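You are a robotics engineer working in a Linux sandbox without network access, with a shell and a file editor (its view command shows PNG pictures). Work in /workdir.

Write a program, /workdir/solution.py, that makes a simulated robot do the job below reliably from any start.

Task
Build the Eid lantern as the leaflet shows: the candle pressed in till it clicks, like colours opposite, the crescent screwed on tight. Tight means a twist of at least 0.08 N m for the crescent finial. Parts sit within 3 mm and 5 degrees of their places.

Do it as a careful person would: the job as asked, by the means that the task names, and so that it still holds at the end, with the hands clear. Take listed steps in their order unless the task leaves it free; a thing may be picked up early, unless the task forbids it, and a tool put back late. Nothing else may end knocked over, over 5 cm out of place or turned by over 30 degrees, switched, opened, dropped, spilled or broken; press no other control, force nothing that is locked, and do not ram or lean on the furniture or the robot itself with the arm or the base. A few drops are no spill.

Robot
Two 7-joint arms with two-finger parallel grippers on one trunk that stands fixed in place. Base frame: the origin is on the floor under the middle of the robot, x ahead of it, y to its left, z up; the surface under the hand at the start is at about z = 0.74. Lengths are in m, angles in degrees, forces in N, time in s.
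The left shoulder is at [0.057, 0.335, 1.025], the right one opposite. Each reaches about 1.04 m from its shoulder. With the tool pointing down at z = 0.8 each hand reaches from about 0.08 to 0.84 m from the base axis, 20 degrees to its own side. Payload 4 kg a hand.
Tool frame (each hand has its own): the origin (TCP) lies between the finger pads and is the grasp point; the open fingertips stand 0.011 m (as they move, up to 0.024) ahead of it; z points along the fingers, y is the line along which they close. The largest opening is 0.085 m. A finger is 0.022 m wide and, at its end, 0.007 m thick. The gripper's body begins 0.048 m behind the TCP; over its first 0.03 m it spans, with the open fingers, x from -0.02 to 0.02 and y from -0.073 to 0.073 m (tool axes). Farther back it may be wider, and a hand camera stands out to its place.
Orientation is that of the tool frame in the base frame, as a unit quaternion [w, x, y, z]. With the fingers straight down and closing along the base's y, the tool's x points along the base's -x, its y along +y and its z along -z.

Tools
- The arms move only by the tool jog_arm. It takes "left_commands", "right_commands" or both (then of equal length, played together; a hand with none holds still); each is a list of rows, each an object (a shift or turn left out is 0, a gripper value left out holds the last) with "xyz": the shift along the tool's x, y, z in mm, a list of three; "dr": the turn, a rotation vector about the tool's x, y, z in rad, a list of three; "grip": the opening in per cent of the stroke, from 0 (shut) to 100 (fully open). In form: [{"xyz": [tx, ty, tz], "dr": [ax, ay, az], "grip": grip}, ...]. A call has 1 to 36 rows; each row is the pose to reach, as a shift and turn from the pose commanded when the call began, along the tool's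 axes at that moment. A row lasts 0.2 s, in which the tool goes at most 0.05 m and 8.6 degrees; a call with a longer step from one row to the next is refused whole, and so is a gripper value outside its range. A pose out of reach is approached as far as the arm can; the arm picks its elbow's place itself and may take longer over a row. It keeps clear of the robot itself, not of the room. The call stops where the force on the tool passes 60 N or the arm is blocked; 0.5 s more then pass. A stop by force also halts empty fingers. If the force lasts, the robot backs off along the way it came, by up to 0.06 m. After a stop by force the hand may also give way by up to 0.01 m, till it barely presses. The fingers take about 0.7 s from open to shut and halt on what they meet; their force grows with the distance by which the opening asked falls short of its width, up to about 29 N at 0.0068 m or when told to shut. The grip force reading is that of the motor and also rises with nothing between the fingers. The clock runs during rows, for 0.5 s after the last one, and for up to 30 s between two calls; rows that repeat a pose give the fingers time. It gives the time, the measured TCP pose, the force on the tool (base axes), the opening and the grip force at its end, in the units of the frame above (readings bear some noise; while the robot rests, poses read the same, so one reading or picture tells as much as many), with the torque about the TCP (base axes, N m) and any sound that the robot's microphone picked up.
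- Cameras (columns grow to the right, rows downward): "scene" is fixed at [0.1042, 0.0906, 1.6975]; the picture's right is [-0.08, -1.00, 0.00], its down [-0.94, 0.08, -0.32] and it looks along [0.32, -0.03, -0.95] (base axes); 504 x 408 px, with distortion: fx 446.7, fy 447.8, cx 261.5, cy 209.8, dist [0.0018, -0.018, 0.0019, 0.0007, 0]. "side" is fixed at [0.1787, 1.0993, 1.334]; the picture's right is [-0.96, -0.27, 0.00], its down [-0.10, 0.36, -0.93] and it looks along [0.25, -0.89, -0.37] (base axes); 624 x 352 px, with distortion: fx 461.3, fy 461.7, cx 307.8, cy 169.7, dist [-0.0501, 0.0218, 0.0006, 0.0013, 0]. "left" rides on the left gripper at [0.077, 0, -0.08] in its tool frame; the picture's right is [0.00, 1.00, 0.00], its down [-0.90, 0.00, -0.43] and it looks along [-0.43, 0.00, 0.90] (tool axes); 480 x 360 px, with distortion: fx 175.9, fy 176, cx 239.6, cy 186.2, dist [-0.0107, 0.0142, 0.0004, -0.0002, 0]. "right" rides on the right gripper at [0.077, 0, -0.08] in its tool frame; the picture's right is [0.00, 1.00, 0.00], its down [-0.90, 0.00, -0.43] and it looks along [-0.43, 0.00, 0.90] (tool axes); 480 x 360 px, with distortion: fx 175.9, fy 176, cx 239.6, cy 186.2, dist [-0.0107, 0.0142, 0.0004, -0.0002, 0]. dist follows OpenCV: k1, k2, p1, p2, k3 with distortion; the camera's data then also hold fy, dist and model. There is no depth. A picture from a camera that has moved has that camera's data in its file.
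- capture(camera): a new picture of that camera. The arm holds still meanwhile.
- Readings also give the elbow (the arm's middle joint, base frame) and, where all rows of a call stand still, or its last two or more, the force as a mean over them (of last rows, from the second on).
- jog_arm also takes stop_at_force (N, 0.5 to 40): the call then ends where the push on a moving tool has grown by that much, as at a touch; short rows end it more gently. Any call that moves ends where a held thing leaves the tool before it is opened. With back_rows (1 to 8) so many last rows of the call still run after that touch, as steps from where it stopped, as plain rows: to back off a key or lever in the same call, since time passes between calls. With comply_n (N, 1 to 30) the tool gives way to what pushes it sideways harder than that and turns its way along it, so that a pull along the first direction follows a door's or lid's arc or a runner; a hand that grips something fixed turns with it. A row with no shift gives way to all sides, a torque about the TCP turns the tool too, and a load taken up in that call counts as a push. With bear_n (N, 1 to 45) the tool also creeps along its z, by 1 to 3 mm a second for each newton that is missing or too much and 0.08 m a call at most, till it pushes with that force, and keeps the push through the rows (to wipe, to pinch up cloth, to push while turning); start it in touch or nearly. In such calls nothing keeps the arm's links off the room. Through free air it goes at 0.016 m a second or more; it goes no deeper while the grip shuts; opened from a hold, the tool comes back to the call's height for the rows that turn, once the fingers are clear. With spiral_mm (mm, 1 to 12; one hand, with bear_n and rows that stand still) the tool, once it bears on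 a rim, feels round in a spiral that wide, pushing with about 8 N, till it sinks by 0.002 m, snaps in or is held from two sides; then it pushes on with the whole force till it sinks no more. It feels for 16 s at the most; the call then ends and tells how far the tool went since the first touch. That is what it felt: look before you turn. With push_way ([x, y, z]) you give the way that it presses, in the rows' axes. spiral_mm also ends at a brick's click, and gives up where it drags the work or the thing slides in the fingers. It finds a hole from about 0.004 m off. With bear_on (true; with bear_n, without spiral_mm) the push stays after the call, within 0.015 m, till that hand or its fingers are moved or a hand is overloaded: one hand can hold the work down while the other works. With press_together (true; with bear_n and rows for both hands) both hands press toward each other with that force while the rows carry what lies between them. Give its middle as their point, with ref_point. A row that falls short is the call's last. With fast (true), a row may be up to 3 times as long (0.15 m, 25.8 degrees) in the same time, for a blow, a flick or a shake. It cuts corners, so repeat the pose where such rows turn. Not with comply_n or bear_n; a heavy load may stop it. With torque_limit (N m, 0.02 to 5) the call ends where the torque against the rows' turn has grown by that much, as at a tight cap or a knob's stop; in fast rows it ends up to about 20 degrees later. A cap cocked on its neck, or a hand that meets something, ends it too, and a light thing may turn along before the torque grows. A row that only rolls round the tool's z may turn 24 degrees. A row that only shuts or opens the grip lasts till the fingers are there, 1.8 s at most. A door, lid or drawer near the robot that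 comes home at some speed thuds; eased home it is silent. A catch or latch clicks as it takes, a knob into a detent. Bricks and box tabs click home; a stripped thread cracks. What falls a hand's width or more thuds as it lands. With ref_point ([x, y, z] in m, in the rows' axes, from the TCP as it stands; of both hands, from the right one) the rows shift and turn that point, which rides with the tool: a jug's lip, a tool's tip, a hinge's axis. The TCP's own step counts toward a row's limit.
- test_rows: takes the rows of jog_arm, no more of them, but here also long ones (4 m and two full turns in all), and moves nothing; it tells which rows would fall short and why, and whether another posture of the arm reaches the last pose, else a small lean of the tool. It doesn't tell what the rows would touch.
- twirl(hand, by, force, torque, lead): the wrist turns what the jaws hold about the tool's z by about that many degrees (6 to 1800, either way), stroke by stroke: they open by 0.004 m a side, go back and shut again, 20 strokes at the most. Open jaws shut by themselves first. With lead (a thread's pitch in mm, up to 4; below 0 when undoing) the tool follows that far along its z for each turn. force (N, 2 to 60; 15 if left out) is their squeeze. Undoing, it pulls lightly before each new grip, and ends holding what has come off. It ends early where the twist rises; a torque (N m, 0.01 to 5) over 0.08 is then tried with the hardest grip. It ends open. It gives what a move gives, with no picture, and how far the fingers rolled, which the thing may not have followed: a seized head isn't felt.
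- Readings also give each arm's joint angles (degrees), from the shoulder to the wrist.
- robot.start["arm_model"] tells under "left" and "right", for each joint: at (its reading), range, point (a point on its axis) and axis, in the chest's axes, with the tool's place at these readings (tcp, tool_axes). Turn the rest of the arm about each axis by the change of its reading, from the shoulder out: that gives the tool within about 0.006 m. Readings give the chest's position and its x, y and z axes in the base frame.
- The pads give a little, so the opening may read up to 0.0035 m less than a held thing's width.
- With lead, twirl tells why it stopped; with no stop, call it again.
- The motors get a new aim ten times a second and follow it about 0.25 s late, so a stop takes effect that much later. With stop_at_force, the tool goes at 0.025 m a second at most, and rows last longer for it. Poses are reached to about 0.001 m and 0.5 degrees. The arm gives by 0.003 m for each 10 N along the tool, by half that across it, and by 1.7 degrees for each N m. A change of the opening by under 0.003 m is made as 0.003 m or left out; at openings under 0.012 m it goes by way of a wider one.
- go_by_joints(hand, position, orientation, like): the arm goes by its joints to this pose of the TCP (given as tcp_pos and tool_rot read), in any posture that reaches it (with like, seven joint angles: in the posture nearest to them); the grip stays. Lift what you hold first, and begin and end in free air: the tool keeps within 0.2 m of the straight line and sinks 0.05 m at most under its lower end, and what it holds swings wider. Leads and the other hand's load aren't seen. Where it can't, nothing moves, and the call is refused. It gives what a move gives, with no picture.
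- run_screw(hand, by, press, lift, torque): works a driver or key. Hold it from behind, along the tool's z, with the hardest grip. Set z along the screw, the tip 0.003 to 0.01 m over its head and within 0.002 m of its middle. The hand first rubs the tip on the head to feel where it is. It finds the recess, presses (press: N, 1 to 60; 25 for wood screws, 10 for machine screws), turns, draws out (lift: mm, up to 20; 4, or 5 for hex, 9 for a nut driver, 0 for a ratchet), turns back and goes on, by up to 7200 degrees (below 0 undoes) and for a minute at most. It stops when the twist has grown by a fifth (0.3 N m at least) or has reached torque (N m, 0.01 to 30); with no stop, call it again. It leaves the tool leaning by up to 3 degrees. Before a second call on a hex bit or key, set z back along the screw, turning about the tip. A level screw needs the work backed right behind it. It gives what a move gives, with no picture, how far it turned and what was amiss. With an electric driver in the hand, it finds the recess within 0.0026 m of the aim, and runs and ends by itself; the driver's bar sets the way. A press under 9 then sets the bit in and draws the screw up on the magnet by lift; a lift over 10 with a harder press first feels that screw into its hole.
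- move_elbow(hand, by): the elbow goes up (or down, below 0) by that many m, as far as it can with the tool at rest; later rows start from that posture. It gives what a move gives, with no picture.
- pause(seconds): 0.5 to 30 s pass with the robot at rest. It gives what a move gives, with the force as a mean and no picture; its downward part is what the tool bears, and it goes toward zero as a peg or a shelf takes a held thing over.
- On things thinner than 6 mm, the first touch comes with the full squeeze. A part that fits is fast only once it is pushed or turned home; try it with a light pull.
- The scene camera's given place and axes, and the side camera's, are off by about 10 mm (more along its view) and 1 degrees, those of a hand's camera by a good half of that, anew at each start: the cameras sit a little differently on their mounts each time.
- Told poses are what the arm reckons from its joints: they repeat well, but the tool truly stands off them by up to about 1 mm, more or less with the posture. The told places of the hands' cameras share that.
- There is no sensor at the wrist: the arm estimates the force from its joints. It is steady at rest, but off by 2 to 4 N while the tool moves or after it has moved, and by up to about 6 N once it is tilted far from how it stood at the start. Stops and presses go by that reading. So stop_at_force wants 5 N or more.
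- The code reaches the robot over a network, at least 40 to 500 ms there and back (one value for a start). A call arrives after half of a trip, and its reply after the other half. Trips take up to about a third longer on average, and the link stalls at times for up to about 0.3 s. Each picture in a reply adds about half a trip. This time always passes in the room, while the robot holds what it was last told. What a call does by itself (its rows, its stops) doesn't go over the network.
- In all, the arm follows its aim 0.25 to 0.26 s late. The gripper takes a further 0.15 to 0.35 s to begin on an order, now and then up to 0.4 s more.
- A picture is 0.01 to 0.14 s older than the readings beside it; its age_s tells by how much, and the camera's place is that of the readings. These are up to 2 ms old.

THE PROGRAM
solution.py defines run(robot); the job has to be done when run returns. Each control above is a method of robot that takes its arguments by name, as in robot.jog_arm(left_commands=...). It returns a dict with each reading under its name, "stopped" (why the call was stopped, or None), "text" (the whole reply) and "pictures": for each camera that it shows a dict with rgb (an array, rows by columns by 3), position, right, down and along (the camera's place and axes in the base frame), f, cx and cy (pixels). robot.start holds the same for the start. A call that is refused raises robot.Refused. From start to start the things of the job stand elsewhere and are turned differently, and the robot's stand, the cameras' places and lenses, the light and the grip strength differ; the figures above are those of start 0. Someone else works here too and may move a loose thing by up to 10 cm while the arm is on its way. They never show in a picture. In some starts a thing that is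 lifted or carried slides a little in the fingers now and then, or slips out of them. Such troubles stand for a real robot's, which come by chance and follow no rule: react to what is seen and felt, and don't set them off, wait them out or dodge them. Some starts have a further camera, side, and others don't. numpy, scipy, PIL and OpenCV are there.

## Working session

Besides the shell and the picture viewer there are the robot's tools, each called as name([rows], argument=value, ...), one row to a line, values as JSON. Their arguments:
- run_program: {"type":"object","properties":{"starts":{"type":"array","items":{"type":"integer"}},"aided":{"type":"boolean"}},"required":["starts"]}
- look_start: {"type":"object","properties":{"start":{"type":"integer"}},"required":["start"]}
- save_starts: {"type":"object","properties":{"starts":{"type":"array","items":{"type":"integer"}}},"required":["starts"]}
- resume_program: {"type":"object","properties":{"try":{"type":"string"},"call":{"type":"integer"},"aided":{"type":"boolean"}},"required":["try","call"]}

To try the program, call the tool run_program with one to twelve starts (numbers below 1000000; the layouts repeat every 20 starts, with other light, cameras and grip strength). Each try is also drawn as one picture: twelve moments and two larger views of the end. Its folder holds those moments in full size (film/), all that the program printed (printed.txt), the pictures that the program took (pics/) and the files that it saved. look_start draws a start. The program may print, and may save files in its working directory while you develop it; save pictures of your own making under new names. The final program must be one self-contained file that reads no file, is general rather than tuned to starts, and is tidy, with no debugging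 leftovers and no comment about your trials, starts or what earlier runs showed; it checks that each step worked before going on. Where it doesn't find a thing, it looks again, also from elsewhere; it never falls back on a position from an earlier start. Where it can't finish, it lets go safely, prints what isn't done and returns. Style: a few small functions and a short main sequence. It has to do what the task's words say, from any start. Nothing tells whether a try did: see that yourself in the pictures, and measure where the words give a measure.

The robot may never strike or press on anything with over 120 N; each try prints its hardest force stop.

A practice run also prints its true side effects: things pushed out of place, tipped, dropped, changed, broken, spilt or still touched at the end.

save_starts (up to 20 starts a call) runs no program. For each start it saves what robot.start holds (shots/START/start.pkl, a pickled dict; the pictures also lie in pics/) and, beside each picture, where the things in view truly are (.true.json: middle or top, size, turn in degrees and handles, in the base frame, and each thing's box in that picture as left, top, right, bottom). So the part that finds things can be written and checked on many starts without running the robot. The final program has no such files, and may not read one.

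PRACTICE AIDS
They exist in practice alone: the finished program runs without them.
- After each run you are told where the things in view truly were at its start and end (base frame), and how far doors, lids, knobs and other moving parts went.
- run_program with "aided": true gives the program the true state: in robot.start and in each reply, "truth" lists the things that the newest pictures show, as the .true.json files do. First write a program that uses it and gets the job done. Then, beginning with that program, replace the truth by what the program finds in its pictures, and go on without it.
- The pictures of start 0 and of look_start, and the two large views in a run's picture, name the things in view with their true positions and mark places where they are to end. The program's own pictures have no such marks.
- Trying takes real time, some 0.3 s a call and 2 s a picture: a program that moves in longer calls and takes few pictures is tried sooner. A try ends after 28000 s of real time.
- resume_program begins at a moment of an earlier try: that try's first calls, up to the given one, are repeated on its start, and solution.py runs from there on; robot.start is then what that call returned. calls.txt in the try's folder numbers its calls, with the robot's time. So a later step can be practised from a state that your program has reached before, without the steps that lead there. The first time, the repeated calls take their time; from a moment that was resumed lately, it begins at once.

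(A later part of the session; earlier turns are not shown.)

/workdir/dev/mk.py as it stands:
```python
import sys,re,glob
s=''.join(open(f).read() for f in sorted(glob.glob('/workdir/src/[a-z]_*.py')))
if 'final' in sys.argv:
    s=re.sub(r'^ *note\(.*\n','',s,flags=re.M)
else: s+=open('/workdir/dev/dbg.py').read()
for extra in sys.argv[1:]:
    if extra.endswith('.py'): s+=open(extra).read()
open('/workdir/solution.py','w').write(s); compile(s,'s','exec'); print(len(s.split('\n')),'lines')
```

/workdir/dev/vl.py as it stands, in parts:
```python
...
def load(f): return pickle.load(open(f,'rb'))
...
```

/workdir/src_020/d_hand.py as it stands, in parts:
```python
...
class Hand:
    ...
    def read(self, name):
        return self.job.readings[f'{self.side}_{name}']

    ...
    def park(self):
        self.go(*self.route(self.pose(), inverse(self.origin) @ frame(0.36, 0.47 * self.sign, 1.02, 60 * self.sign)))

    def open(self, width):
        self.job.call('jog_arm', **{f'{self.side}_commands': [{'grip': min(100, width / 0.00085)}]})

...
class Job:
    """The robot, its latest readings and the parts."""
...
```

```bash
cd /workdir && for s in 10 12; do cat runs/021_start$s/calls.txt | cut -c1-400; cat runs/021_start$s/log.txt; ls runs/021_start$s; done; grep -n -v -E "lower|cal |base now|plan " runs/021_start13/log.txt | cut -c1-200 | head -150
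```

```text
1 2.9 s jog_arm
2 6.3 s jog_arm
3 9.3 s jog_arm
4 12.5 s jog_arm
calls.txt
film
film.png
log.txt
pics
printed.txt
solution.py
1 2.7 s jog_arm
2 5.6 s jog_arm
3 8.4 s jog_arm
4 11.4 s jog_arm
calls.txt
film
film.png
log.txt
pics
printed.txt
solution.py
1:  10 #1 base left 0.711 [-14.3 -45.5 767.2 -0.1 -0.5 0.6] 
9:  33 #8 tuned 0.132 [4.1 4.6 3.5 -0.1 -0.2 0.6] [467.0 -42.3 -0.5 -0.1 0.0 0.0] 
17:  62 #15 tuned 0.137 [1.9 -5.7 5.5 -0.2 0.3 0.4] [466.2 -42.3 -0.4 -0.1 0.0 0.0] 
18:  66 #16 colours [44.0 -33.0 -29.0 48.0] 
19:  69 #17 survey 0 roof 0.509 [-148.0 280.6 746.0 57.2 0.0 0.0] 
20:  69 #17 survey 0 candle 0.67 [-76.9 -292.1 746.0 -5.4 0.0 0.0] 
21:  69 #17 survey 0 finial 0.664 [-90.1 59.6 759.0 -64.7 0.0 90.0] 
22:  74 #18 survey 1 roof 0.0484 [22.1 91.4 746.0 66.4 0.0 0.0] 
23:  74 #18 survey 1 candle 0.863 [-76.4 -293.5 746.0 0.4 0.0 0.0] 
24:  74 #18 survey 1 finial 0.706 [-89.9 59.6 759.0 -66.6 0.0 90.0] 
25:  82 #19 survey 2 roof 0.757 [-148.8 278.7 746.0 57.2 0.0 0.0] 
26:  94 #21 tilted 0.794 [-75.2 -293.3 745.7 5.5 0.1 0.3] 
27:  94 #21 inspect candle 0.792 [-75.2 -293.4 746.0 5.1 0.0 0.0]  TRUE [-76.0 -293.0 764.0] y153.0 t0
29: 102 #22 at grip 0.571 [-0.0 -0.1 0.0 0.0 0.0 0.0] 
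30: 105 #22 gripped 0.0376 [-0.3 0.3 0.5 0.0 0.0 0.0] 
31: 109 #23 hold 0.547 0.547 [0.2 0.8 -0.5 -0.0 0.0 -0.0]  TRUE [-2.0 1.0 814.0] y-123.0 t0
36: 130 #25 inspect post 0.478 [4.7 205.1 762.0 0.0 0.0 0.0]  TRUE [5.0 205.0 812.0] y-90.0 t0
38: 140 #26 at grip 0.552 [-0.3 -0.2 0.0 -0.1 0.0 0.0] 
39: 142 #26 gripped 0.016 [-0.0 -1.1 0.2 0.0 0.0 0.0] 
40: 145 #27 hold 0.671 0.363 [-0.4 -0.0 0.5 -0.0 0.0 -0.0]  TRUE [40.0 -41.0 856.0] y-90.0 t0
45: 161 #29 inspect post 0.427 [74.7 205.3 762.0 0.0 0.0 0.0]  TRUE [75.0 205.0 812.0] y-90.0 t0
47: 169 #30 at grip 0.526 [-0.0 -0.1 0.0 -0.2 0.0 0.0] 
48: 171 #30 gripped 0.016 [-0.0 -0.1 -0.5 0.0 0.0 0.0] 
49: 174 #31 hold 0.689 0.303 [0.3 0.0 0.0 -0.0 0.0 0.0]  TRUE [-40.0 -40.0 855.0] y-89.0 t0
54: 189 #33 inspect post 0.437 [4.5 270.0 762.0 0.0 0.0 0.0]  TRUE [5.0 270.0 812.0] y-90.0 t0
56: 195 #34 at grip 0.485 [-0.0 0.1 0.0 0.1 0.0 0.0] 
57: 197 #34 gripped 0.016 [0.0 0.3 0.1 0.0 0.0 0.0] 
58: 200 #35 hold 0.664 0.415 [0.3 -0.0 0.0 -0.0 0.0 -0.0]  TRUE [42.0 42.0 856.0] y-89.0 t0
63: 215 #37 inspect post 0.429 [74.2 270.0 762.0 0.0 0.0 0.0]  TRUE [75.0 270.0 812.0] y-90.0 t0
65: 223 #38 at grip 0.487 [0.1 0.6 0.0 -0.2 0.0 0.0] 
66: 225 #38 gripped 0.016 [0.0 0.6 0.4 0.0 0.0 0.0] 
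67: 228 #39 hold 0.686 0.435 [0.1 0.0 0.0 0.0 0.0 0.0]  TRUE [-42.0 42.0 856.0] y-90.0 t1
72: 246 #41 inspect red pane 0.681 [5.4 -170.2 746.0 89.9 0.0 0.0]  TRUE [5.0 -170.0 797.0] y-90.0 t0
74: 254 #41 gripped 0.0028 [-0.0 0.0 0.3 0.0 0.0 0.0] 
80: 279 #44 inspect red pane 0.484 [40.9 0.5 766.7 89.7 0.0 0.0]  TRUE [41.0 1.0 817.0] y-90.0 t0
81: 286 #46 inspect red pane 0.437 [75.5 -269.8 746.0 90.5 0.0 0.0]  TRUE [75.0 -270.0 797.0] y-90.0 t0
83: 295 #46 gripped 0.0028 [0.2 -0.0 0.3 0.0 0.0 0.0] 
89: 316 #49 inspect red pane 0.529 [-42.4 0.7 769.6 89.9 0.0 0.0]  TRUE [-43.0 1.0 820.0] y-90.0 t1
91: 329 #49 gripped 0.0028 [0.1 0.0 -0.4 0.0 0.0 0.0] 
92: 331 #49 MISS the left arm stopped short (stopped in row 5 (left hand): the held thing left the tool; the commanded pose is now the measured one) 
93: 337 #51 inspect red pane 0.556 [-43.5 1.1 783.7 89.6 0.0 0.0]  TRUE [-43.0 1.0 834.0] y-91.0 t1
95: 345 #51 gripped 0.0028 [-0.9 0.0 -0.0 0.0 0.0 0.0] 
101: 364 #54 inspect red pane 0.495 [-42.2 0.2 766.6 89.7 0.0 0.0]  TRUE [-42.0 1.0 817.0] y-90.0 t0
102: 374 #56 inspect blue pane 0.424 [74.8 -170.6 746.0 90.0 0.0 0.0]  TRUE [74.0 -170.0 797.0] y-90.0 t0
104: 383 #56 gripped 0.0028 [0.1 -0.0 0.9 0.0 0.0 0.0] 
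110: 413 #59 inspect blue pane 0.368 [-0.9 41.5 766.2 -0.3 0.0 0.0]  TRUE [-1.0 42.0 817.0] y180.0 t0
111: 423 #61 inspect blue pane 0.611 [4.2 -270.1 746.0 89.5 0.0 0.0]  TRUE [4.0 -270.0 797.0] y-90.0 t0
113: 430 #61 gripped 0.0028 [-1.0 0.0 -0.3 0.0 0.0 0.0] 
119: 452 #64 inspect blue pane 0.304 [-2.1 -40.2 767.1 -0.2 0.0 0.0]  TRUE [-2.0 -40.0 817.0] y-180.0 t0
120: 462 #66 tilted 0.664 [-149.4 279.2 746.8 57.1 0.0 0.1] 
121: 462 #66 inspect roof 0.662 [-149.4 279.1 746.0 57.1 0.0 0.0]  TRUE [-149.0 279.0 778.0] y-123.0 t0
123: 472 #67 at grip 0.563 [0.2 0.0 0.0 -0.1 0.0 0.0] 
124: 474 #67 gripped 0.0296 [-0.1 -0.1 0.6 -0.0 0.0 0.0] 
125: 477 #68 hold 0.511 0.566 [-0.2 -0.1 -0.2 0.3 0.0 0.0]  TRUE [0.0 2.0 939.0] y-90.0 t0
129: 492 #70 tilted 0.706 [-90.0 57.9 758.0 -64.9 7.3 87.7] 
130: 492 #70 inspect finial 0.69 [-89.9 58.0 759.0 -65.1 0.0 90.0]  TRUE [-107.0 50.0 759.0] y-64.0 t90
132: 504 #71 at grip 0.448 [0.1 0.0 0.3 0.0 0.3 0.0] 
133: 506 #71 gripped 0.0256 [-0.0 -0.8 1.0 0.0 0.0 -0.0] 
134: 511 #72 hold 0.527 0.527 [-0.5 -0.0 2.0 0.0 0.0 -0.0]  TRUE [-150.0 161.0 805.0] y-41.0 t1
138: 529 #74 tilted 0.67 [-149.0 161.2 746.9 -41.5 1.0 0.6] 
139: 529 #74 inspect finial 0.671 [-149.0 160.9 748.8 -40.1 -0.1 0.0]  TRUE [-149.0 162.0 765.0] y-41.0 t0
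141: 537 #75 at grip 0.633 [1.6 0.1 0.0 -0.5 0.0 0.0] 
142: 539 #75 gripped 0.026 [0.9 -0.0 0.5 0.0 0.0 0.0] 
143: 542 #76 hold 0.611 0.611 [0.0 -0.0 0.0 0.0 0.0 0.0]  TRUE [-2.0 3.0 979.0] y-61.0 t0
147: 547 #76 RIM 
148: 548 #77 hold 0.665 0.665 [0.0 0.5 0.5 0.0 0.0 0.0]  TRUE [-3.0 3.0 978.0] y-61.0 t0
152: 553 #77 RIM 
153: 554 #78 hold 0.652 0.652 [0.0 -0.4 0.0 -0.0 0.0 -0.0]  TRUE [-2.0 3.0 978.0] y-61.0 t0
157: 558 #78 RIM 
158: 560 #79 hold 0.643 0.643 [0.0 0.0 -0.5 0.0 0.0 0.0]  TRUE [-2.0 3.0 978.0] y-61.0 t0
162: 564 #79 RIM 
163: 565 #80 hold 0.663 0.663 [0.0 0.1 0.0 -0.0 0.0 -0.0]  TRUE [-1.0 5.0 978.0] y-61.0 t0
167: 570 #80 RIM 
168: 571 #81 hold 0.663 0.663 [-0.0 0.4 0.0 -0.0 0.0 -0.0]  TRUE [-1.0 4.0 979.0] y-60.0 t0
172: 576 #81 RIM 
173: 576 #81 MISS the finial does not go in 
174: 579 #82 hold 0.655 0.655 [-0.0 -0.0 -2.0 -0.0 0.0 -0.0]  TRUE [-148.0 162.0 806.0] y-42.0 t0
178: 594 #84 tilted 0.71 [-149.0 160.5 746.5 -42.5 -0.2 -0.3] 
179: 594 #84 inspect finial 0.71 [-148.9 160.6 746.8 -42.2 -0.1 -0.1]  TRUE [-149.0 161.0 765.0] y-42.0 t0
181: 601 #85 at grip 0.628 [0.3 0.2 -0.0 0.8 0.0 0.0] 
182: 603 #85 gripped 0.026 [1.4 -0.0 0.5 0.0 0.0 0.0] 
183: 606 #86 hold 0.657 0.657 [0.0 0.1 1.5 -0.0 0.0 -0.0]  TRUE [-2.0 5.0 980.0] y-59.0 t0
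187: 611 #86 RIM 
188: 612 #87 hold 0.644 0.644 [0.0 -0.2 0.0 -0.0 0.0 -0.0]  TRUE [-1.0 5.0 979.0] y-59.0 t0
192: 617 #87 RIM 
193: 618 #88 hold 0.639 0.639 [0.0 0.1 0.5 -0.0 0.0 -0.0]  TRUE [-2.0 5.0 978.0] y-59.0 t0
197: 623 #88 RIM 
198: 624 #89 hold 0.643 0.643 [0.0 0.1 -1.0 0.0 0.0 -0.0]  TRUE [-1.0 6.0 977.0] y-59.0 t0
202: 629 #89 RIM 
203: 630 #90 hold 0.656 0.656 [0.0 -0.1 0.5 -0.0 0.0 -0.0]  TRUE [-1.0 5.0 979.0] y-58.0 t0
207: 635 #90 RIM 
208: 636 #91 hold 0.656 0.656 [0.0 -0.2 -0.5 -0.0 0.0 0.0]  TRUE [-1.0 5.0 979.0] y-59.0 t0
212: 641 #91 RIM 
213: 641 #91 MISS the finial does not go in 
214: 644 #92 hold 0.626 0.626 [0.0 -0.4 -1.0 -0.0 0.0 0.0]  TRUE [-149.0 161.0 805.0] y-41.0 t0
218: 659 #94 tilted 0.7 [-148.5 161.8 746.4 -41.0 0.2 -0.2] 
219: 659 #94 inspect finial 0.713 [-148.4 161.8 747.4 -40.1 0.0 0.1]  TRUE [-148.0 162.0 765.0] y-41.0 t0
221: 666 #95 at grip 0.67 [0.5 0.2 0.0 -0.7 0.0 0.0] 
222: 668 #95 gripped 0.026 [1.1 -0.0 1.1 0.0 0.0 0.0] 
223: 671 #96 hold 0.655 0.655 [0.0 0.2 1.0 -0.0 0.0 0.0]  TRUE [-1.0 5.0 980.0] y-59.0 t0
227: 675 #96 RIM 
228: 677 #97 hold 0.651 0.651 [0.0 -0.6 -1.5 0.0 0.0 -0.0]  TRUE [-1.0 4.0 978.0] y-59.0 t0
232: 682 #97 RIM 
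233: 683 #98 hold 0.665 0.665 [-0.0 0.2 1.5 0.0 0.0 0.0]  TRUE [-1.0 5.0 980.0] y-59.0 t0
237: 687 #98 RIM 
238: 688 #99 hold 0.672 0.672 [0.0 0.4 0.0 0.0 0.0 -0.0]  TRUE [0.0 5.0 978.0] y-59.0 t0
242: 693 #99 RIM 
243: 694 #100 hold 0.657 0.657 [-0.0 -0.1 -0.5 -0.0 0.0 0.0]  TRUE [-1.0 5.0 978.0] y-59.0 t0
247: 699 #100 RIM 
248: 701 #101 hold 0.641 0.641 [0.0 -0.3 -0.5 -0.0 0.0 0.0]  TRUE [-1.0 5.0 978.0] y-59.0 t0
252: 706 #101 RIM 
253: 706 #101 MISS the finial does not go in 
254: 709 #102 hold 0.635 0.635 [0.0 0.3 -1.0 0.0 0.0 0.0]  TRUE [-149.0 163.0 805.0] y-42.0 t0
258: 722 #104 tilted 0.683 [-148.8 162.0 746.6 -42.1 0.6 -0.0] 
259: 722 #104 inspect finial 0.683 [-148.7 162.0 746.8 -41.9 0.1 0.1]  TRUE [-148.0 163.0 765.0] y-42.0 t0
261: 730 #105 at grip 0.638 [0.5 0.0 -0.0 -0.0 0.0 -0.0] 
262: 732 #105 gripped 0.026 [0.5 -0.0 0.3 0.0 0.0 0.0] 
263: 735 #106 hold 0.657 0.657 [0.0 -0.1 1.0 0.0 0.0 -0.0]  TRUE [0.0 4.0 980.0] y-57.0 t0
267: 740 #106 RIM 
268: 741 #107 hold 0.651 0.651 [-0.0 0.7 -0.5 -0.0 0.0 -0.0]  TRUE [0.0 4.0 980.0] y-57.0 t0
272: 746 #107 RIM 
273: 747 #108 hold 0.66 0.66 [0.0 -0.5 0.0 0.0 0.0 -0.0]  TRUE [-1.0 4.0 980.0] y-57.0 t0
277: 752 #108 RIM 
278: 753 #109 hold 0.638 0.638 [-0.0 -0.1 0.5 -0.0 0.0 -0.0]  TRUE [0.0 3.0 977.0] y-57.0 t0
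283: 809 #109 twirl None 720 [-1.3 0.5 957.0 -56.4 -0.3 -0.6]  TRUE [-1.0 0.0 949.0] y-53.0 t0
284: 874 #109 twirl None 720 [-2.2 1.5 956.0 123.5 0.4 -0.9]  TRUE [-1.0 1.0 947.0] y-48.0 t0
285: 939 #109 twirl None 720 [-0.5 2.3 954.8 124.3 0.5 -0.0]  TRUE [-1.0 1.0 945.0] y-41.0 t0
286: 957 #109 twirl the twist at the wrist rose to the torque asked for 12 [-1.3 -0.1 953.5 104.6 0.0 -0.3]  TRUE [-1.0 0.0 945.0] y-58.0 t0
287: 974 #109 twirl the twist at the wrist rose to the torque asked for 2 [-1.0 1.3 952.8 116.6 0.4 0.2]  TRUE [-2.0 0.0 945.0] y-57.0 t0
288: 985 #111 inspect finial 0.602 [-2.0 -0.2 926.9 -58.9 0.0 0.0]  TRUE [-2.0 0.0 945.0] y-57.0 t0
290: 992 #112 at grip 0.646 [0.7 0.2 0.0 1.5 0.0 0.0] 
291: 994 #112 gripped 0.026 [0.7 -0.0 0.8 0.0 0.0 0.0] 
292: 995 #113 hold 0.621 0.621 [0.0 0.3 -1.0 0.0 0.0 -0.0]  TRUE [1.0 3.0 980.0] y-55.0 t0
296:1000 #113 RIM 
297:1001 #114 hold 0.619 0.619 [-0.0 -0.5 0.5 0.0 0.0 -0.0]  TRUE [0.0 3.0 981.0] y-55.0 t0
301:1006 #114 RIM 
302:1007 #115 hold 0.641 0.641 [0.0 0.0 -0.5 -0.0 0.0 0.0]  TRUE [1.0 3.0 979.0] y-54.0 t1
306:1012 #115 RIM 
307:1014 #116 hold 0.609 0.609 [0.0 0.4 -0.0 -0.0 0.0 -0.0]  TRUE [0.0 3.0 981.0] y-55.0 t0
311:1018 #116 RIM 
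312:1020 #117 hold 0.61 0.61 [0.0 -0.6 0.0 0.0 0.0 -0.0]  TRUE [1.0 3.0 980.0] y-55.0 t0
316:1024 #117 RIM 
317:1025 #118 hold 0.612 0.612 [0.0 0.3 0.0 -0.0 0.0 -0.0]  TRUE [1.0 4.0 977.0] y-55.0 t0
321:1030 #118 RIM 
322:1030 #118 MISS the finial does not go in 
323:1031 #119 hold 0.623 0.623 [0.0 -0.2 -0.0 0.0 0.0 0.0]  TRUE [-1.0 0.0 986.0] y-55.0 t0
328:1044 #121 inspect finial 0.624 [-1.4 -0.2 926.8 -55.8 0.2 0.0]  TRUE [-1.0 0.0 945.0] y-56.0 t0
330:1052 #122 at grip 0.672 [0.5 0.3 0.0 -0.0 0.0 -0.0] 
331:1054 #122 gripped 0.026 [-0.1 0.0 0.8 0.0 0.0 0.0] 
332:1055 #123 hold 0.679 0.679 [-0.0 -0.1 -0.5 0.0 0.0 0.0]  TRUE [0.0 3.0 979.0] y-56.0 t0
```

```bash
cd /workdir && sed -n '85,101p;125,160p;278,400p' runs/021_start13/log.txt | cut -c1-200
```

```text
 300 #47 lower 108 [0.0 -0.3 107.4 0.1 -0.1 0.4] False False [1.0 1.0 3.0]  TRUE [-43.0 1.0 925.0] y-90.0 t0
 303 #47 lower 99 [0.2 0.1 99.7 0.1 -0.2 0.4] False False [0.0 1.1 1.9]  TRUE [-43.0 1.0 917.0] y-90.0 t0
 307 #47 lower 10 [0.4 -0.5 10.2 0.1 -0.3 0.3] False False [1.3 2.1 1.7]  TRUE [-42.0 1.0 827.0] y-90.0 t0
 310 #47 lower -8 [0.3 -0.4 2.8 0.0 -0.4 0.4] True False [-1.2 2.2 1.6]  TRUE [-42.0 1.0 820.0] y-90.0 t1
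 316 #49 inspect red pane 0.529 [-42.4 0.7 769.6 89.9 0.0 0.0]  TRUE [-43.0 1.0 820.0] y-90.0 t1
 319 #49 plan red pane left 15 [-0.0 0.0 0.9 89.9 0.0 0.0] [-0.0 0.0 0.9 90.0 0.0 0.0] True 
 329 #49 gripped 0.0028 [0.1 0.0 -0.4 0.0 0.0 0.0] 
 331 #49 MISS the left arm stopped short (stopped in row 5 (left hand): the held thing left the tool; the commanded pose is now the measured one) 
 337 #51 inspect red pane 0.556 [-43.5 1.1 783.7 89.6 0.0 0.0]  TRUE [-43.0 1.0 834.0] y-91.0 t1
 337 #51 plan red pane left 15 [-0.0 0.0 0.9 89.6 0.0 0.0] [-0.0 0.0 0.9 90.0 0.0 0.0] True 
 345 #51 gripped 0.0028 [-0.9 0.0 -0.0 0.0 0.0 0.0] 
 346 #52 base now 0.35 [-1.1 0.8 -0.0 -0.0 0.0 0.0] 
 348 #52 lower 108 [0.4 -0.5 107.6 -0.1 0.0 0.3] False False [0.5 1.1 0.7]  TRUE [-42.0 2.0 924.0] y-90.0 t1
 351 #52 lower 99 [-0.4 0.4 99.1 -0.2 0.1 0.4] False False [0.6 2.6 0.6]  TRUE [-43.0 1.0 915.0] y-90.0 t1
 355 #52 lower 10 [-0.1 0.1 9.6 -0.2 0.1 0.4] False False [0.9 0.3 0.1]  TRUE [-42.0 1.0 826.0] y-90.0 t1
 358 #52 lower -8 [-0.5 -0.7 1.2 -0.1 0.2 0.4] True False [1.0 -0.4 0.6]  TRUE [-42.0 1.0 817.0] y-90.0 t1
 364 #54 inspect red pane 0.495 [-42.2 0.2 766.6 89.7 0.0 0.0]  TRUE [-42.0 1.0 817.0] y-90.0 t0
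 477 #68 hold 0.511 0.566 [-0.2 -0.1 -0.2 0.3 0.0 0.0]  TRUE [0.0 2.0 939.0] y-90.0 t0
 479 #68 lower 14 [0.4 0.6 13.8 0.2 0.2 0.2] False False [2.3 0.8 -1.1]  TRUE [-2.0 2.0 916.0] y-90.0 t0
 482 #68 lower 5 [-0.2 -0.5 5.0 0.2 0.2 0.2] False False [1.8 1.4 -0.3]  TRUE [0.0 1.0 907.0] y-90.0 t0
 484 #68 lower -12 [-0.5 -0.3 0.1 0.2 0.1 -0.1] True False [1.7 1.0 1.0]  TRUE [-1.0 1.0 903.0] y-90.0 t0
 492 #70 tilted 0.706 [-90.0 57.9 758.0 -64.9 7.3 87.7] 
 492 #70 inspect finial 0.69 [-89.9 58.0 759.0 -65.1 0.0 90.0]  TRUE [-107.0 50.0 759.0] y-64.0 t90
 492 #70 plan finial left 12.5 [-0.1 0.0 0.8 24.9 -28.0 0.0] [-0.1 0.2 0.8 60.0 62.0 -0.0] True 
 504 #71 at grip 0.448 [0.1 0.0 0.3 0.0 0.3 0.0] 
 506 #71 gripped 0.0256 [-0.0 -0.8 1.0 0.0 0.0 -0.0] 
 511 #72 hold 0.527 0.527 [-0.5 -0.0 2.0 0.0 0.0 -0.0]  TRUE [-150.0 161.0 805.0] y-41.0 t1
 513 #72 lower 20 [-0.0 0.3 20.4 -0.1 -0.1 -0.1] False False [3.2 2.3 0.5]  TRUE [-149.0 162.0 783.0] y-41.0 t1
 516 #72 lower 11 [-0.1 -0.0 10.7 -0.1 -0.1 0.0] False False [3.2 1.4 0.3]  TRUE [-149.0 161.0 773.0] y-41.0 t1
 518 #72 lower -5 [0.0 0.6 2.8 -0.1 -0.1 0.0] True False [2.7 0.9 1.4]  TRUE [-149.0 162.0 765.0] y-41.0 t1
 529 #74 tilted 0.67 [-149.0 161.2 746.9 -41.5 1.0 0.6] 
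 529 #74 inspect finial 0.671 [-149.0 160.9 748.8 -40.1 -0.1 0.0]  TRUE [-149.0 162.0 765.0] y-41.0 t0
 529 #74 plan finial left 10.7 [-0.1 0.2 0.8 139.9 0.1 -0.0] [-0.0 0.0 1.0 120.0 0.0 0.0] True 
 537 #75 at grip 0.633 [1.6 0.1 0.0 -0.5 0.0 0.0] 
 539 #75 gripped 0.026 [0.9 -0.0 0.5 0.0 0.0 0.0] 
 542 #76 hold 0.611 0.611 [0.0 -0.0 0.0 0.0 0.0 0.0]  TRUE [-2.0 3.0 979.0] y-61.0 t0
 542 #76 base now 0.688 [-1.3 1.2 -0.0 0.1 0.0 0.0] 
 544 #76 lower 9.3 [0.3 -0.6 9.4 -0.3 0.0 -0.2] False False [2.0 0.6 0.1]  TRUE [-2.0 2.0 958.0] y-61.0 t0
 547 #76 lower 0.3 [0.1 0.1 6.0 -0.3 0.0 -0.2] True False [1.9 1.7 0.1]  TRUE [-2.0 3.0 954.0] y-61.0 t0
 547 #76 RIM 
 548 #77 hold 0.665 0.665 [0.0 0.5 0.5 0.0 0.0 0.0]  TRUE [-3.0 3.0 978.0] y-61.0 t0
 548 #77 base now 0.721 [-1.1 1.6 -0.0 0.3 0.0 0.0] 
 550 #77 lower 9.3 [-0.3 0.0 9.7 0.1 -0.2 -0.1] False False [0.5 1.2 -0.5]  TRUE [-2.0 3.0 957.0] y-61.0 t0
 553 #77 lower 0.3 [0.7 -0.2 6.3 0.1 -0.5 -0.1] True False [1.2 1.5 0.6]  TRUE [-2.0 2.0 954.0] y-61.0 t0
 553 #77 RIM 
 554 #78 hold 0.652 0.652 [0.0 -0.4 0.0 -0.0 0.0 -0.0]  TRUE [-2.0 3.0 978.0] y-61.0 t0
 554 #78 base now 0.719 [-1.1 2.0 -0.0 0.4 0.0 0.0] 
 556 #78 lower 9.3 [-0.4 0.7 9.1 -0.0 0.3 0.2] False False [0.0 1.1 0.3]  TRUE [0.0 3.0 957.0] y-61.0 t0
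 558 #78 lower 0.3 [-0.2 0.3 6.1 -0.0 0.2 0.1] True False [0.4 1.2 2.2]  TRUE [0.0 3.0 954.0] y-61.0 t0
 558 #78 RIM 
 560 #79 hold 0.643 0.643 [0.0 0.0 -0.5 0.0 0.0 0.0]  TRUE [-2.0 3.0 978.0] y-61.0 t0
 560 #79 base now 0.703 [-0.9 2.3 -0.0 0.5 0.0 0.0] 
 561 #79 lower 9.3 [-0.4 0.2 8.7 -0.2 0.3 0.2] False False [0.9 0.2 1.0]  TRUE [-3.0 3.0 957.0] y-61.0 t0
 753 #109 hold 0.638 0.638 [-0.0 -0.1 0.5 -0.0 0.0 -0.0]  TRUE [0.0 3.0 977.0] y-57.0 t0
 753 #109 base now 0.69 [0.6 2.3 -0.0 3.8 0.0 0.0] 
 755 #109 lower 9.3 [-0.7 0.3 9.4 0.0 0.1 0.1] False False [0.8 -0.2 0.3]  TRUE [-1.0 3.0 958.0] y-57.0 t0
 758 #109 lower 0.3 [0.6 -0.7 2.1 0.0 0.0 0.0] False False [1.3 -0.3 4.7]  TRUE [-1.0 1.0 951.0] y-57.0 t0
 759 #109 lower -6 [1.0 -1.8 2.1 0.0 -0.1 0.1] True False [1.2 -0.3 1.1]  TRUE [-1.0 1.0 951.0] y-57.0 t0
 809 #109 twirl None 720 [-1.3 0.5 957.0 -56.4 -0.3 -0.6]  TRUE [-1.0 0.0 949.0] y-53.0 t0
 874 #109 twirl None 720 [-2.2 1.5 956.0 123.5 0.4 -0.9]  TRUE [-1.0 1.0 947.0] y-48.0 t0
 939 #109 twirl None 720 [-0.5 2.3 954.8 124.3 0.5 -0.0]  TRUE [-1.0 1.0 945.0] y-41.0 t0
 957 #109 twirl the twist at the wrist rose to the torque asked for 12 [-1.3 -0.1 953.5 104.6 0.0 -0.3]  TRUE [-1.0 0.0 945.0] y-58.0 t0
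 974 #109 twirl the twist at the wrist rose to the torque asked for 2 [-1.0 1.3 952.8 116.6 0.4 0.2]  TRUE [-2.0 0.0 945.0] y-57.0 t0
 985 #111 inspect finial 0.602 [-2.0 -0.2 926.9 -58.9 0.0 0.0]  TRUE [-2.0 0.0 945.0] y-57.0 t0
 985 #111 plan finial left 5.55 [-0.0 -0.0 1.0 121.1 0.0 0.0] [0.0 0.0 1.0 123.8 0.0 0.0] True 
 992 #112 at grip 0.646 [0.7 0.2 0.0 1.5 0.0 0.0] 
 994 #112 gripped 0.026 [0.7 -0.0 0.8 0.0 0.0 0.0] 
 995 #113 hold 0.621 0.621 [0.0 0.3 -1.0 0.0 0.0 -0.0]  TRUE [1.0 3.0 980.0] y-55.0 t0
 995 #113 base now 0.103 [0.0 7.2 -0.0 6.0 0.0 0.0] 
 997 #113 lower 9.3 [-0.3 0.5 8.3 0.0 0.1 -0.1] False False [1.3 0.7 -0.9]  TRUE [1.0 3.0 959.0] y-55.0 t0
1000 #113 lower 0.3 [1.0 -0.2 5.5 -0.1 -0.1 0.1] True False [1.6 1.8 0.3]  TRUE [1.0 2.0 956.0] y-55.0 t0
1000 #113 RIM 
1001 #114 hold 0.619 0.619 [-0.0 -0.5 0.5 0.0 0.0 -0.0]  TRUE [0.0 3.0 981.0] y-55.0 t0
1001 #114 base now 0.0508 [0.2 5.3 -0.0 3.9 0.0 0.0] 
1003 #114 lower 9.3 [-0.4 0.1 8.6 0.0 0.1 -0.1] False False [1.1 0.7 -2.1]  TRUE [1.0 3.0 959.0] y-55.0 t0
1006 #114 lower 0.3 [0.1 -0.0 5.8 -0.1 0.1 0.1] True False [1.1 1.1 -1.7]  TRUE [1.0 3.0 956.0] y-55.0 t0
1006 #114 RIM 
1007 #115 hold 0.641 0.641 [0.0 0.0 -0.5 -0.0 0.0 0.0]  TRUE [1.0 3.0 979.0] y-54.0 t1
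1007 #115 base now 0.0527 [0.6 5.4 -0.0 3.9 0.0 0.0] 
1009 #115 lower 9.3 [-0.1 -0.2 9.6 0.5 0.4 -0.3] False False [2.7 0.2 -1.9]  TRUE [2.0 1.0 960.0] y-54.0 t1
1012 #115 lower 0.3 [0.4 0.5 5.5 0.4 0.1 -0.1] True False [2.6 0.7 -0.9]  TRUE [2.0 1.0 956.0] y-54.0 t0
1012 #115 RIM 
1014 #116 hold 0.609 0.609 [0.0 0.4 -0.0 -0.0 0.0 -0.0]  TRUE [0.0 3.0 981.0] y-55.0 t0
1014 #116 base now 0.0419 [0.3 5.3 -0.0 3.9 0.0 0.0] 
1015 #116 lower 9.3 [-0.5 0.4 8.8 -0.1 -0.0 -0.3] False False [1.9 1.4 0.1]  TRUE [-1.0 2.0 959.0] y-55.0 t0
1018 #116 lower 0.3 [1.1 0.2 5.4 -0.1 0.0 0.0] True False [2.1 1.1 0.5]  TRUE [0.0 1.0 956.0] y-55.0 t0
1018 #116 RIM 
1020 #117 hold 0.61 0.61 [0.0 -0.6 0.0 0.0 0.0 -0.0]  TRUE [1.0 3.0 980.0] y-55.0 t0
1020 #117 base now 0.049 [0.5 5.3 -0.0 3.9 0.0 0.0] 
1022 #117 lower 9.3 [-0.6 -0.7 8.9 -0.1 0.0 -0.2] False False [1.7 0.4 -2.0]  TRUE [1.0 4.0 959.0] y-55.0 t0
1024 #117 lower 0.3 [0.7 0.1 5.3 -0.1 -0.2 -0.0] False False [0.2 0.9 3.1]  TRUE [3.0 4.0 956.0] y-55.0 t0
1024 #117 RIM 
1025 #118 hold 0.612 0.612 [0.0 0.3 0.0 -0.0 0.0 -0.0]  TRUE [1.0 4.0 977.0] y-55.0 t0
1025 #118 base now 0.0437 [0.9 1.6 -0.0 -1.0 0.0 0.0] 
1027 #118 lower 9.3 [0.6 0.4 9.0 -0.1 -0.0 -0.3] False False [2.3 -0.2 -1.5]  TRUE [0.0 4.0 959.0] y-55.0 t0
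1030 #118 lower 0.3 [0.5 -0.0 5.1 -0.0 0.0 0.0] True False [2.7 -0.2 0.5]  TRUE [0.0 3.0 956.0] y-55.0 t0
1030 #118 RIM 
1030 #118 MISS the finial does not go in 
1031 #119 hold 0.623 0.623 [0.0 -0.2 -0.0 0.0 0.0 0.0]  TRUE [-1.0 0.0 986.0] y-55.0 t0
1031 #119 base now 0.0853 [-2.0 4.7 -0.0 5.2 0.0 0.0] 
1033 #119 lower 20 [0.3 0.0 19.6 0.2 0.3 -0.0] False False [1.7 0.8 -2.0]  TRUE [-1.0 0.0 965.0] y-55.0 t0
1036 #119 lower 11 [0.2 0.1 10.8 0.2 0.3 -0.0] False False [1.3 -0.3 -1.4]  TRUE [-1.0 0.0 956.0] y-55.0 t0
1038 #119 lower -5 [0.4 0.1 -0.0 0.1 0.2 0.0] True False [1.4 0.1 -0.5]  TRUE [-1.0 0.0 945.0] y-56.0 t0
1044 #121 inspect finial 0.624 [-1.4 -0.2 926.8 -55.8 0.2 0.0]  TRUE [-1.0 0.0 945.0] y-56.0 t0
1044 #121 plan finial left 5.42 [-0.0 -0.0 1.0 124.2 -0.2 -0.0] [0.0 0.0 1.0 123.8 0.0 0.0] True 
1052 #122 at grip 0.672 [0.5 0.3 0.0 -0.0 0.0 -0.0] 
1054 #122 gripped 0.026 [-0.1 0.0 0.8 0.0 0.0 0.0] 
1055 #123 hold 0.679 0.679 [-0.0 -0.1 -0.5 0.0 0.0 0.0]  TRUE [0.0 3.0 979.0] y-56.0 t0
1055 #123 base now 0.143 [0.6 6.7 -0.0 4.2 0.0 0.0] 
1057 #123 lower 9.3 [-0.6 -0.4 8.9 -0.1 0.2 -0.1] False False [1.1 -0.8 -1.9]  TRUE [0.0 3.0 959.0] y-57.0 t0
1060 #123 lower 0.3 [1.0 0.6 5.5 -0.1 -0.1 0.1] True False [0.3 -0.6 -0.6]  TRUE [2.0 3.0 956.0] y-57.0 t0
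1060 #123 RIM 
1061 #124 hold 0.627 0.627 [-0.0 -0.1 0.5 0.0 0.0 0.0]  TRUE [0.0 3.0 980.0] y-57.0 t0
1061 #124 base now 0.0868 [0.4 5.5 -0.0 3.7 0.0 0.0] 
1063 #124 lower 9.3 [-0.5 0.2 9.6 -0.1 0.2 -0.1] False False [1.6 0.4 -1.9]  TRUE [0.0 3.0 959.0] y-57.0 t0
1066 #124 lower 0.3 [0.5 0.2 6.0 -0.1 0.0 0.0] True False [0.5 0.4 -0.1]  TRUE [1.0 3.0 956.0] y-57.0 t0
1066 #124 RIM 
1067 #125 hold 0.653 0.653 [0.0 0.1 -0.5 -0.0 0.0 0.0]  TRUE [0.0 2.0 979.0] y-56.0 t0
1067 #125 base now 0.137 [0.6 6.1 -0.0 4.4 0.0 0.0] 
1069 #125 lower 9.3 [-1.2 0.4 9.5 0.4 0.3 -0.2] False False [1.7 0.8 -1.4]  TRUE [2.0 3.0 960.0] y-56.0 t0
1072 #125 lower 0.3 [0.3 0.0 4.3 0.4 0.2 -0.3] True False [1.6 1.2 0.2]  TRUE [2.0 2.0 955.0] y-56.0 t2
1072 #125 RIM 
1073 #126 hold 0.62 0.62 [-0.0 0.4 0.5 -0.0 0.0 -0.0]  TRUE [0.0 3.0 980.0] y-57.0 t2
1073 #126 base now 0.118 [1.0 5.4 -0.0 4.6 0.0 0.0] 
1075 #126 lower 9.3 [-0.1 -0.4 8.9 -0.0 0.2 0.1] False False [1.3 1.3 -1.1]  TRUE [-1.0 2.0 958.0] y-57.0 t2
1078 #126 lower 0.3 [0.7 0.1 0.8 -0.0 0.2 0.1] False False [1.9 0.6 -1.3]  TRUE [0.0 1.0 951.0] y-57.0 t2
1080 #126 lower -6 [0.9 0.5 -4.1 -0.0 0.2 0.1] False False [1.4 -0.2 3.1]  TRUE [1.0 2.0 946.0] y-57.0 t0
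1091 #126 twirl the twist at the wrist rose to the torque asked for 2 [1.4 0.7 953.2 116.7 0.1 -0.2]  TRUE [-1.0 0.0 945.0] y-57.0 t0
1108 #126 twirl the twist at the wrist rose to the torque asked for 2 [-0.0 0.5 953.5 115.5 -0.4 -0.0]  TRUE [-1.0 0.0 945.0] y-57.0 t0
1119 #128 inspect finial 0.591 [-1.1 0.4 926.0 -58.9 0.0 0.0]  TRUE [-1.0 0.0 945.0] y-57.0 t0
```

```bash
cd /workdir && ls runs/021_start10/pics runs/021_start10/film; cat runs/021_start10/printed.txt; python3 - <<'E'
import pickle
for s in (10,12,11):
    import glob
    f=glob.glob(f'/workdir/shots/{s}/start.pkl')
    if f:
        d=pickle.load(open(f[0],'rb')); print(s,{k:v for k,v in d.items() if 'tcp_pos' in k or 'joint' in k or 'chest' in k or 'tool_rot' in k})
E
```

```text
runs/021_start10/film:
00_0s.png
01_0s.png
02_6s.png
03_6s.png
04_6s.png
05_6s.png
06_12s.png
07_12s.png
08_12s.png
09_12s.png
10_13s.png
11_13s.png

runs/021_start10/pics:
000_left.json
000_left.png
000_right.json
000_right.png
000_scene.json
000_scene.png
000_side.json
000_side.png
The lantern is not finished: the left arm stopped short (None).
10 {'left_tcp_pos': [0.5449, 0.4829, 0.9888], 'left_tool_rot': [0.001, 0.0, 1.0, 0.0], 'left_joint angles': [9.6, 34.6, 47.7, 78.8, -25.5, 77.5, -141.5], 'right_tcp_pos': [0.4546, -0.0685, 1.034], 'right_tool_rot': [0.0, 0.0, 1.0, 0.001], 'right_joint angles': [23.0, 24.3, -16.1, 78.8, 6.7, 77.7, 140.8], 'chest position': [-0.0001, -0.0, 1.0247], 'chest axes': [[1.0, 0.0, 0.0], [0.0, 1.0, 0.0], [0.0, 0.0, 1.0]]}
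12 {'left_tcp_pos': [0.5209, 0.3492, 0.9885], 'left_tool_rot': [0.0, 0.0, 1.0, 0.0], 'left_joint angles': [24.8, 26.8, 41.6, 88.5, -18.3, 71.7, -160.5], 'right_tcp_pos': [0.516, -0.1692, 1.0192], 'right_tool_rot': [-0.001, -0.001, 1.0, 0.0], 'right_joint angles': [-5.4, 30.9, -41.7, 77.9, 20.3, 78.8, 143.9], 'chest position': [0.0001, 0.0001, 1.0248], 'chest axes': [[1.0, 0.0004, 0.0], [-0.0004, 1.0, 0.0], [0.0, 0.0, 1.0]]}
11 {'left_tcp_pos': [0.4841, 0.2474, 1.0148], 'left_tool_rot': [0.0, 0.0, 1.0, 0.0], 'left_joint angles': [-7.4, 20.7, -25.7, 89.3, 9.3, 72.2, 160.3], 'right_tcp_pos': [0.5087, -0.1926, 1.0347], 'right_tool_rot': [0.0, 0.001, 1.0, 0.0], 'right_joint angles': [-11.1, 29.5, -46.5, 78.8, 21.2, 80.6, 144.9], 'chest position': [0.0, -0.0001, 1.0247], 'chest axes': [[1.0, 0.0, 0.0], [0.0, 1.0, 0.0], [0.0, 0.0, 1.0]]}
```

```bash
cd /workdir && python3 - <<'E'
import pickle,glob
for s in range(40):
    f=glob.glob(f'/workdir/shots/{s}/start.pkl')
    if f:
        d=pickle.load(open(f[0],'rb')); print(s,d['left_tcp_pos'],d['left_joint angles'],d['right_tcp_pos'],d['right_joint angles'])
        last=d
for side in ('left','right'):
    m=last['arm_model'][side]
    print(side,[(j['range'],j['axis']) for j in m['joints']] if 'joints' in m else m)
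E
```

```text
0 [0.4686, 0.2746, 1.0827] [-30.9, 22.5, -57.4, 82.3, 18.9, 85.3, 154.0] [0.4191, -0.1896, 1.0686] [-16.0, 15.9, -48.8, 89.5, 12.1, 80.0, 146.3]
1 [0.4432, 0.1231, 1.0796] [12.6, 18.7, -22.4, 79.3, 7.1, 83.5, 145.2] [0.5589, -0.3105, 0.9949] [-29.2, 40.6, -60.1, 77.3, 34.8, 81.4, 150.4]
2 [0.476, 0.2625, 1.0546] [-29.3, 25.3, -58.6, 85.1, 21.8, 81.6, 150.0] [0.4968, -0.221, 1.0112] [-22.6, 33.0, -60.8, 85.6, 29.1, 78.4, 139.9]
3 [0.4467, 0.3097, 1.0359] [-48.3, 37.9, -88.8, 93.5, 38.0, 86.4, 137.1] [0.4436, -0.1192, 1.061] [3.2, 21.8, -37.6, 81.4, 13.3, 81.2, 139.2]
4 [0.4718, 0.2696, 1.0284] [-21.1, 20.7, -40.9, 89.9, 13.8, 74.6, 158.2] [0.448, -0.1039, 1.0608] [10.8, 21.9, -29.0, 79.5, 10.5, 81.3, 140.4]
5 [0.5073, 0.1949, 0.9906] [-5.3, 28.3, -34.5, 85.1, 16.4, 71.7, 148.9] [0.5282, -0.3401, 1.0094] [-38.5, 39.3, -68.6, 82.2, 36.5, 82.7, 150.1]
6 [0.4878, 0.239, 1.0396] [-5.9, 20.3, -25.3, 85.0, 8.7, 76.6, 160.0] [0.5022, -0.2077, 1.0471] [-17.5, 30.3, -55.4, 79.0, 24.7, 83.2, 143.0]
7 [0.5163, 0.1704, 0.9881] [-6.4, 32.9, -43.0, 81.7, 22.4, 74.3, 141.8] [0.4828, -0.2503, 1.0242] [-31.1, 33.1, -69.1, 87.7, 31.2, 80.7, 140.1]
8 [0.5467, 0.292, 1.0052] [-22.5, 33.6, -46.7, 78.7, 24.3, 78.0, 155.6] [0.4301, -0.1621, 1.0607] [-7.6, 18.5, -43.9, 87.0, 13.0, 79.7, 142.9]
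9 [0.4704, 0.2728, 1.0152] [-36.4, 32.2, -70.9, 91.6, 30.9, 78.4, 141.8] [0.5057, -0.2002, 0.9976] [-15.3, 32.2, -51.7, 84.7, 25.6, 75.3, 141.4]
10 [0.5449, 0.4829, 0.9888] [9.6, 34.6, 47.7, 78.8, -25.5, 77.5, -141.5] [0.4546, -0.0685, 1.034] [23.0, 24.3, -16.1, 78.8, 6.7, 77.7, 140.8]
11 [0.4841, 0.2474, 1.0148] [-7.4, 20.7, -25.7, 89.3, 9.3, 72.2, 160.3] [0.5087, -0.1926, 1.0347] [-11.1, 29.5, -46.5, 78.8, 21.2, 80.6, 144.9]
12 [0.5209, 0.3492, 0.9885] [24.8, 26.8, 41.6, 88.5, -18.3, 71.7, -160.5] [0.516, -0.1692, 1.0192] [-5.4, 30.9, -41.7, 77.9, 20.3, 78.8, 143.9]
13 [0.5137, 0.307, 1.0345] [-32.7, 32.0, -60.0, 81.6, 27.6, 82.0, 152.7] [0.4379, -0.141, 1.0584] [-1.3, 19.9, -39.4, 84.7, 12.7, 79.8, 141.3]
14 [0.503, 0.205, 1.0311] [-8.9, 26.4, -38.6, 81.2, 16.5, 78.2, 149.9] [0.5331, -0.2928, 1.0076] [-28.2, 35.1, -56.9, 81.2, 29.4, 79.3, 150.7]
15 [0.4953, 0.2237, 1.0424] [-6.9, 22.6, -30.6, 82.3, 11.5, 78.3, 156.0] [0.4497, -0.0962, 1.0869] [16.5, 21.2, -22.0, 74.3, 7.8, 86.0, 142.3]
16 [0.4116, 0.2048, 1.0959] [1.7, 9.5, -21.4, 87.5, 3.5, 83.6, 156.8] [0.5268, -0.1323, 1.0216] [0.9, 33.4, -39.5, 72.7, 20.7, 80.8, 141.3]
17 [0.4612, 0.3452, 1.0543] [125.3, -45.4, 79.6, 91.5, 44.7, 96.3, 136.2] [0.4559, -0.0617, 1.0103] [20.3, 26.4, -21.5, 80.8, 9.9, 74.5, 137.4]
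18 [0.4369, 0.1433, 1.0649] [5.4, 17.7, -28.9, 84.2, 8.6, 80.3, 145.5] [0.4308, -0.1607, 1.0653] [-7.7, 18.6, -44.4, 86.1, 13.1, 80.5, 142.6]
19 [0.4629, 0.2849, 1.0596] [-36.9, 25.0, -64.8, 87.1, 22.7, 82.3, 151.0] [0.5048, -0.2016, 1.0121] [-17.2, 32.9, -56.0, 83.0, 27.3, 78.6, 140.2]
left {'at': [-36.93, 25.01, -64.82, 87.08, 22.71, 82.27, 151.04], 'range': [[-175.0, 175.0], [-126.0, 126.0], [-175.0, 175.0], [2.0, 145.0], [-175.0, 175.0], [-117.0, 117.0], [-175.0, 175.0]], 'point': [[0.06, 0.33, -0.1284], [0.0568, 0.3343, 0.0], [0.124, 0.3928, 0.1907], [0.1926, 0.441, 0.3837], [0.371, 0.336, 0.3584], [0.4628, 0.2852, 0.3442], [0.4629, 0.2849, 0.1768]], 'axis': [[0.0, 0.0, -1.0], [-0.6008, 0.7994, 0.0], [0.338, 0.254, 0.9062], [0.4, 0.8328, -0.3826], [0.868, -0.4783, -0.1335], [0.4826, 0.8758, 0.0], [0.0009, -0.0005, -1.0]], 'slides': [False, False, False, False, False, False, False], 'tcp': [0.463, 0.2848, 0.0347], 'tool_axes': [[-1.0, -0.0018, -0.0009], [-0.0018, 1.0, -0.0005], [0.0009, -0.0005, -1.0]]}
right {'at': [-17.24, 32.86, -56.0, 82.96, 27.33, 78.56, 140.2], 'range': [[-175.0, 175.0], [-126.0, 126.0], [-175.0, 175.0], [2.0, 145.0], [-175.0, 175.0], [-117.0, 117.0], [-175.0, 175.0]], 'point': [[0.06, -0.33, -0.1284], [0.0584, -0.3351, 0.0], [0.1655, -0.3751, 0.1767], [0.2713, -0.4042, 0.3563], [0.425, -0.2686, 0.3179], [0.5047, -0.2019, 0.2969], [0.5046, -0.2018, 0.1294]], 'axis': [[0.0, 0.0, 1.0], [0.2964, 0.9551, 0.0], [-0.5181, 0.1608, -0.84], [-0.4993, 0.7405, 0.4498], [-0.7527, -0.6279, 0.1982], [-0.6406, 0.7679, -0.0002], [-0.0002, 0.0001, 1.0]], 'slides': [False, False, False, False, False, False, False], 'tcp': [0.5046, -0.2018, -0.0126], 'tool_axes': [[-1.0, -0.0006, -0.0002], [-0.0006, 1.0, -0.0001], [0.0002, -0.0001, -1.0]]}
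```

```bash
cd /workdir && cat > dev/x_post.py <<'E'

def run(robot):
    job=Job(robot)
    for hand in job.hands:
        try:
            hand.park()
        except Missed as m: print(m)
        print(hand.side,hand.read('joint angles'),hand.read('elbow'))
E
python3 dev/mk.py dev/x_post.py
```

```text
1010 lines
```

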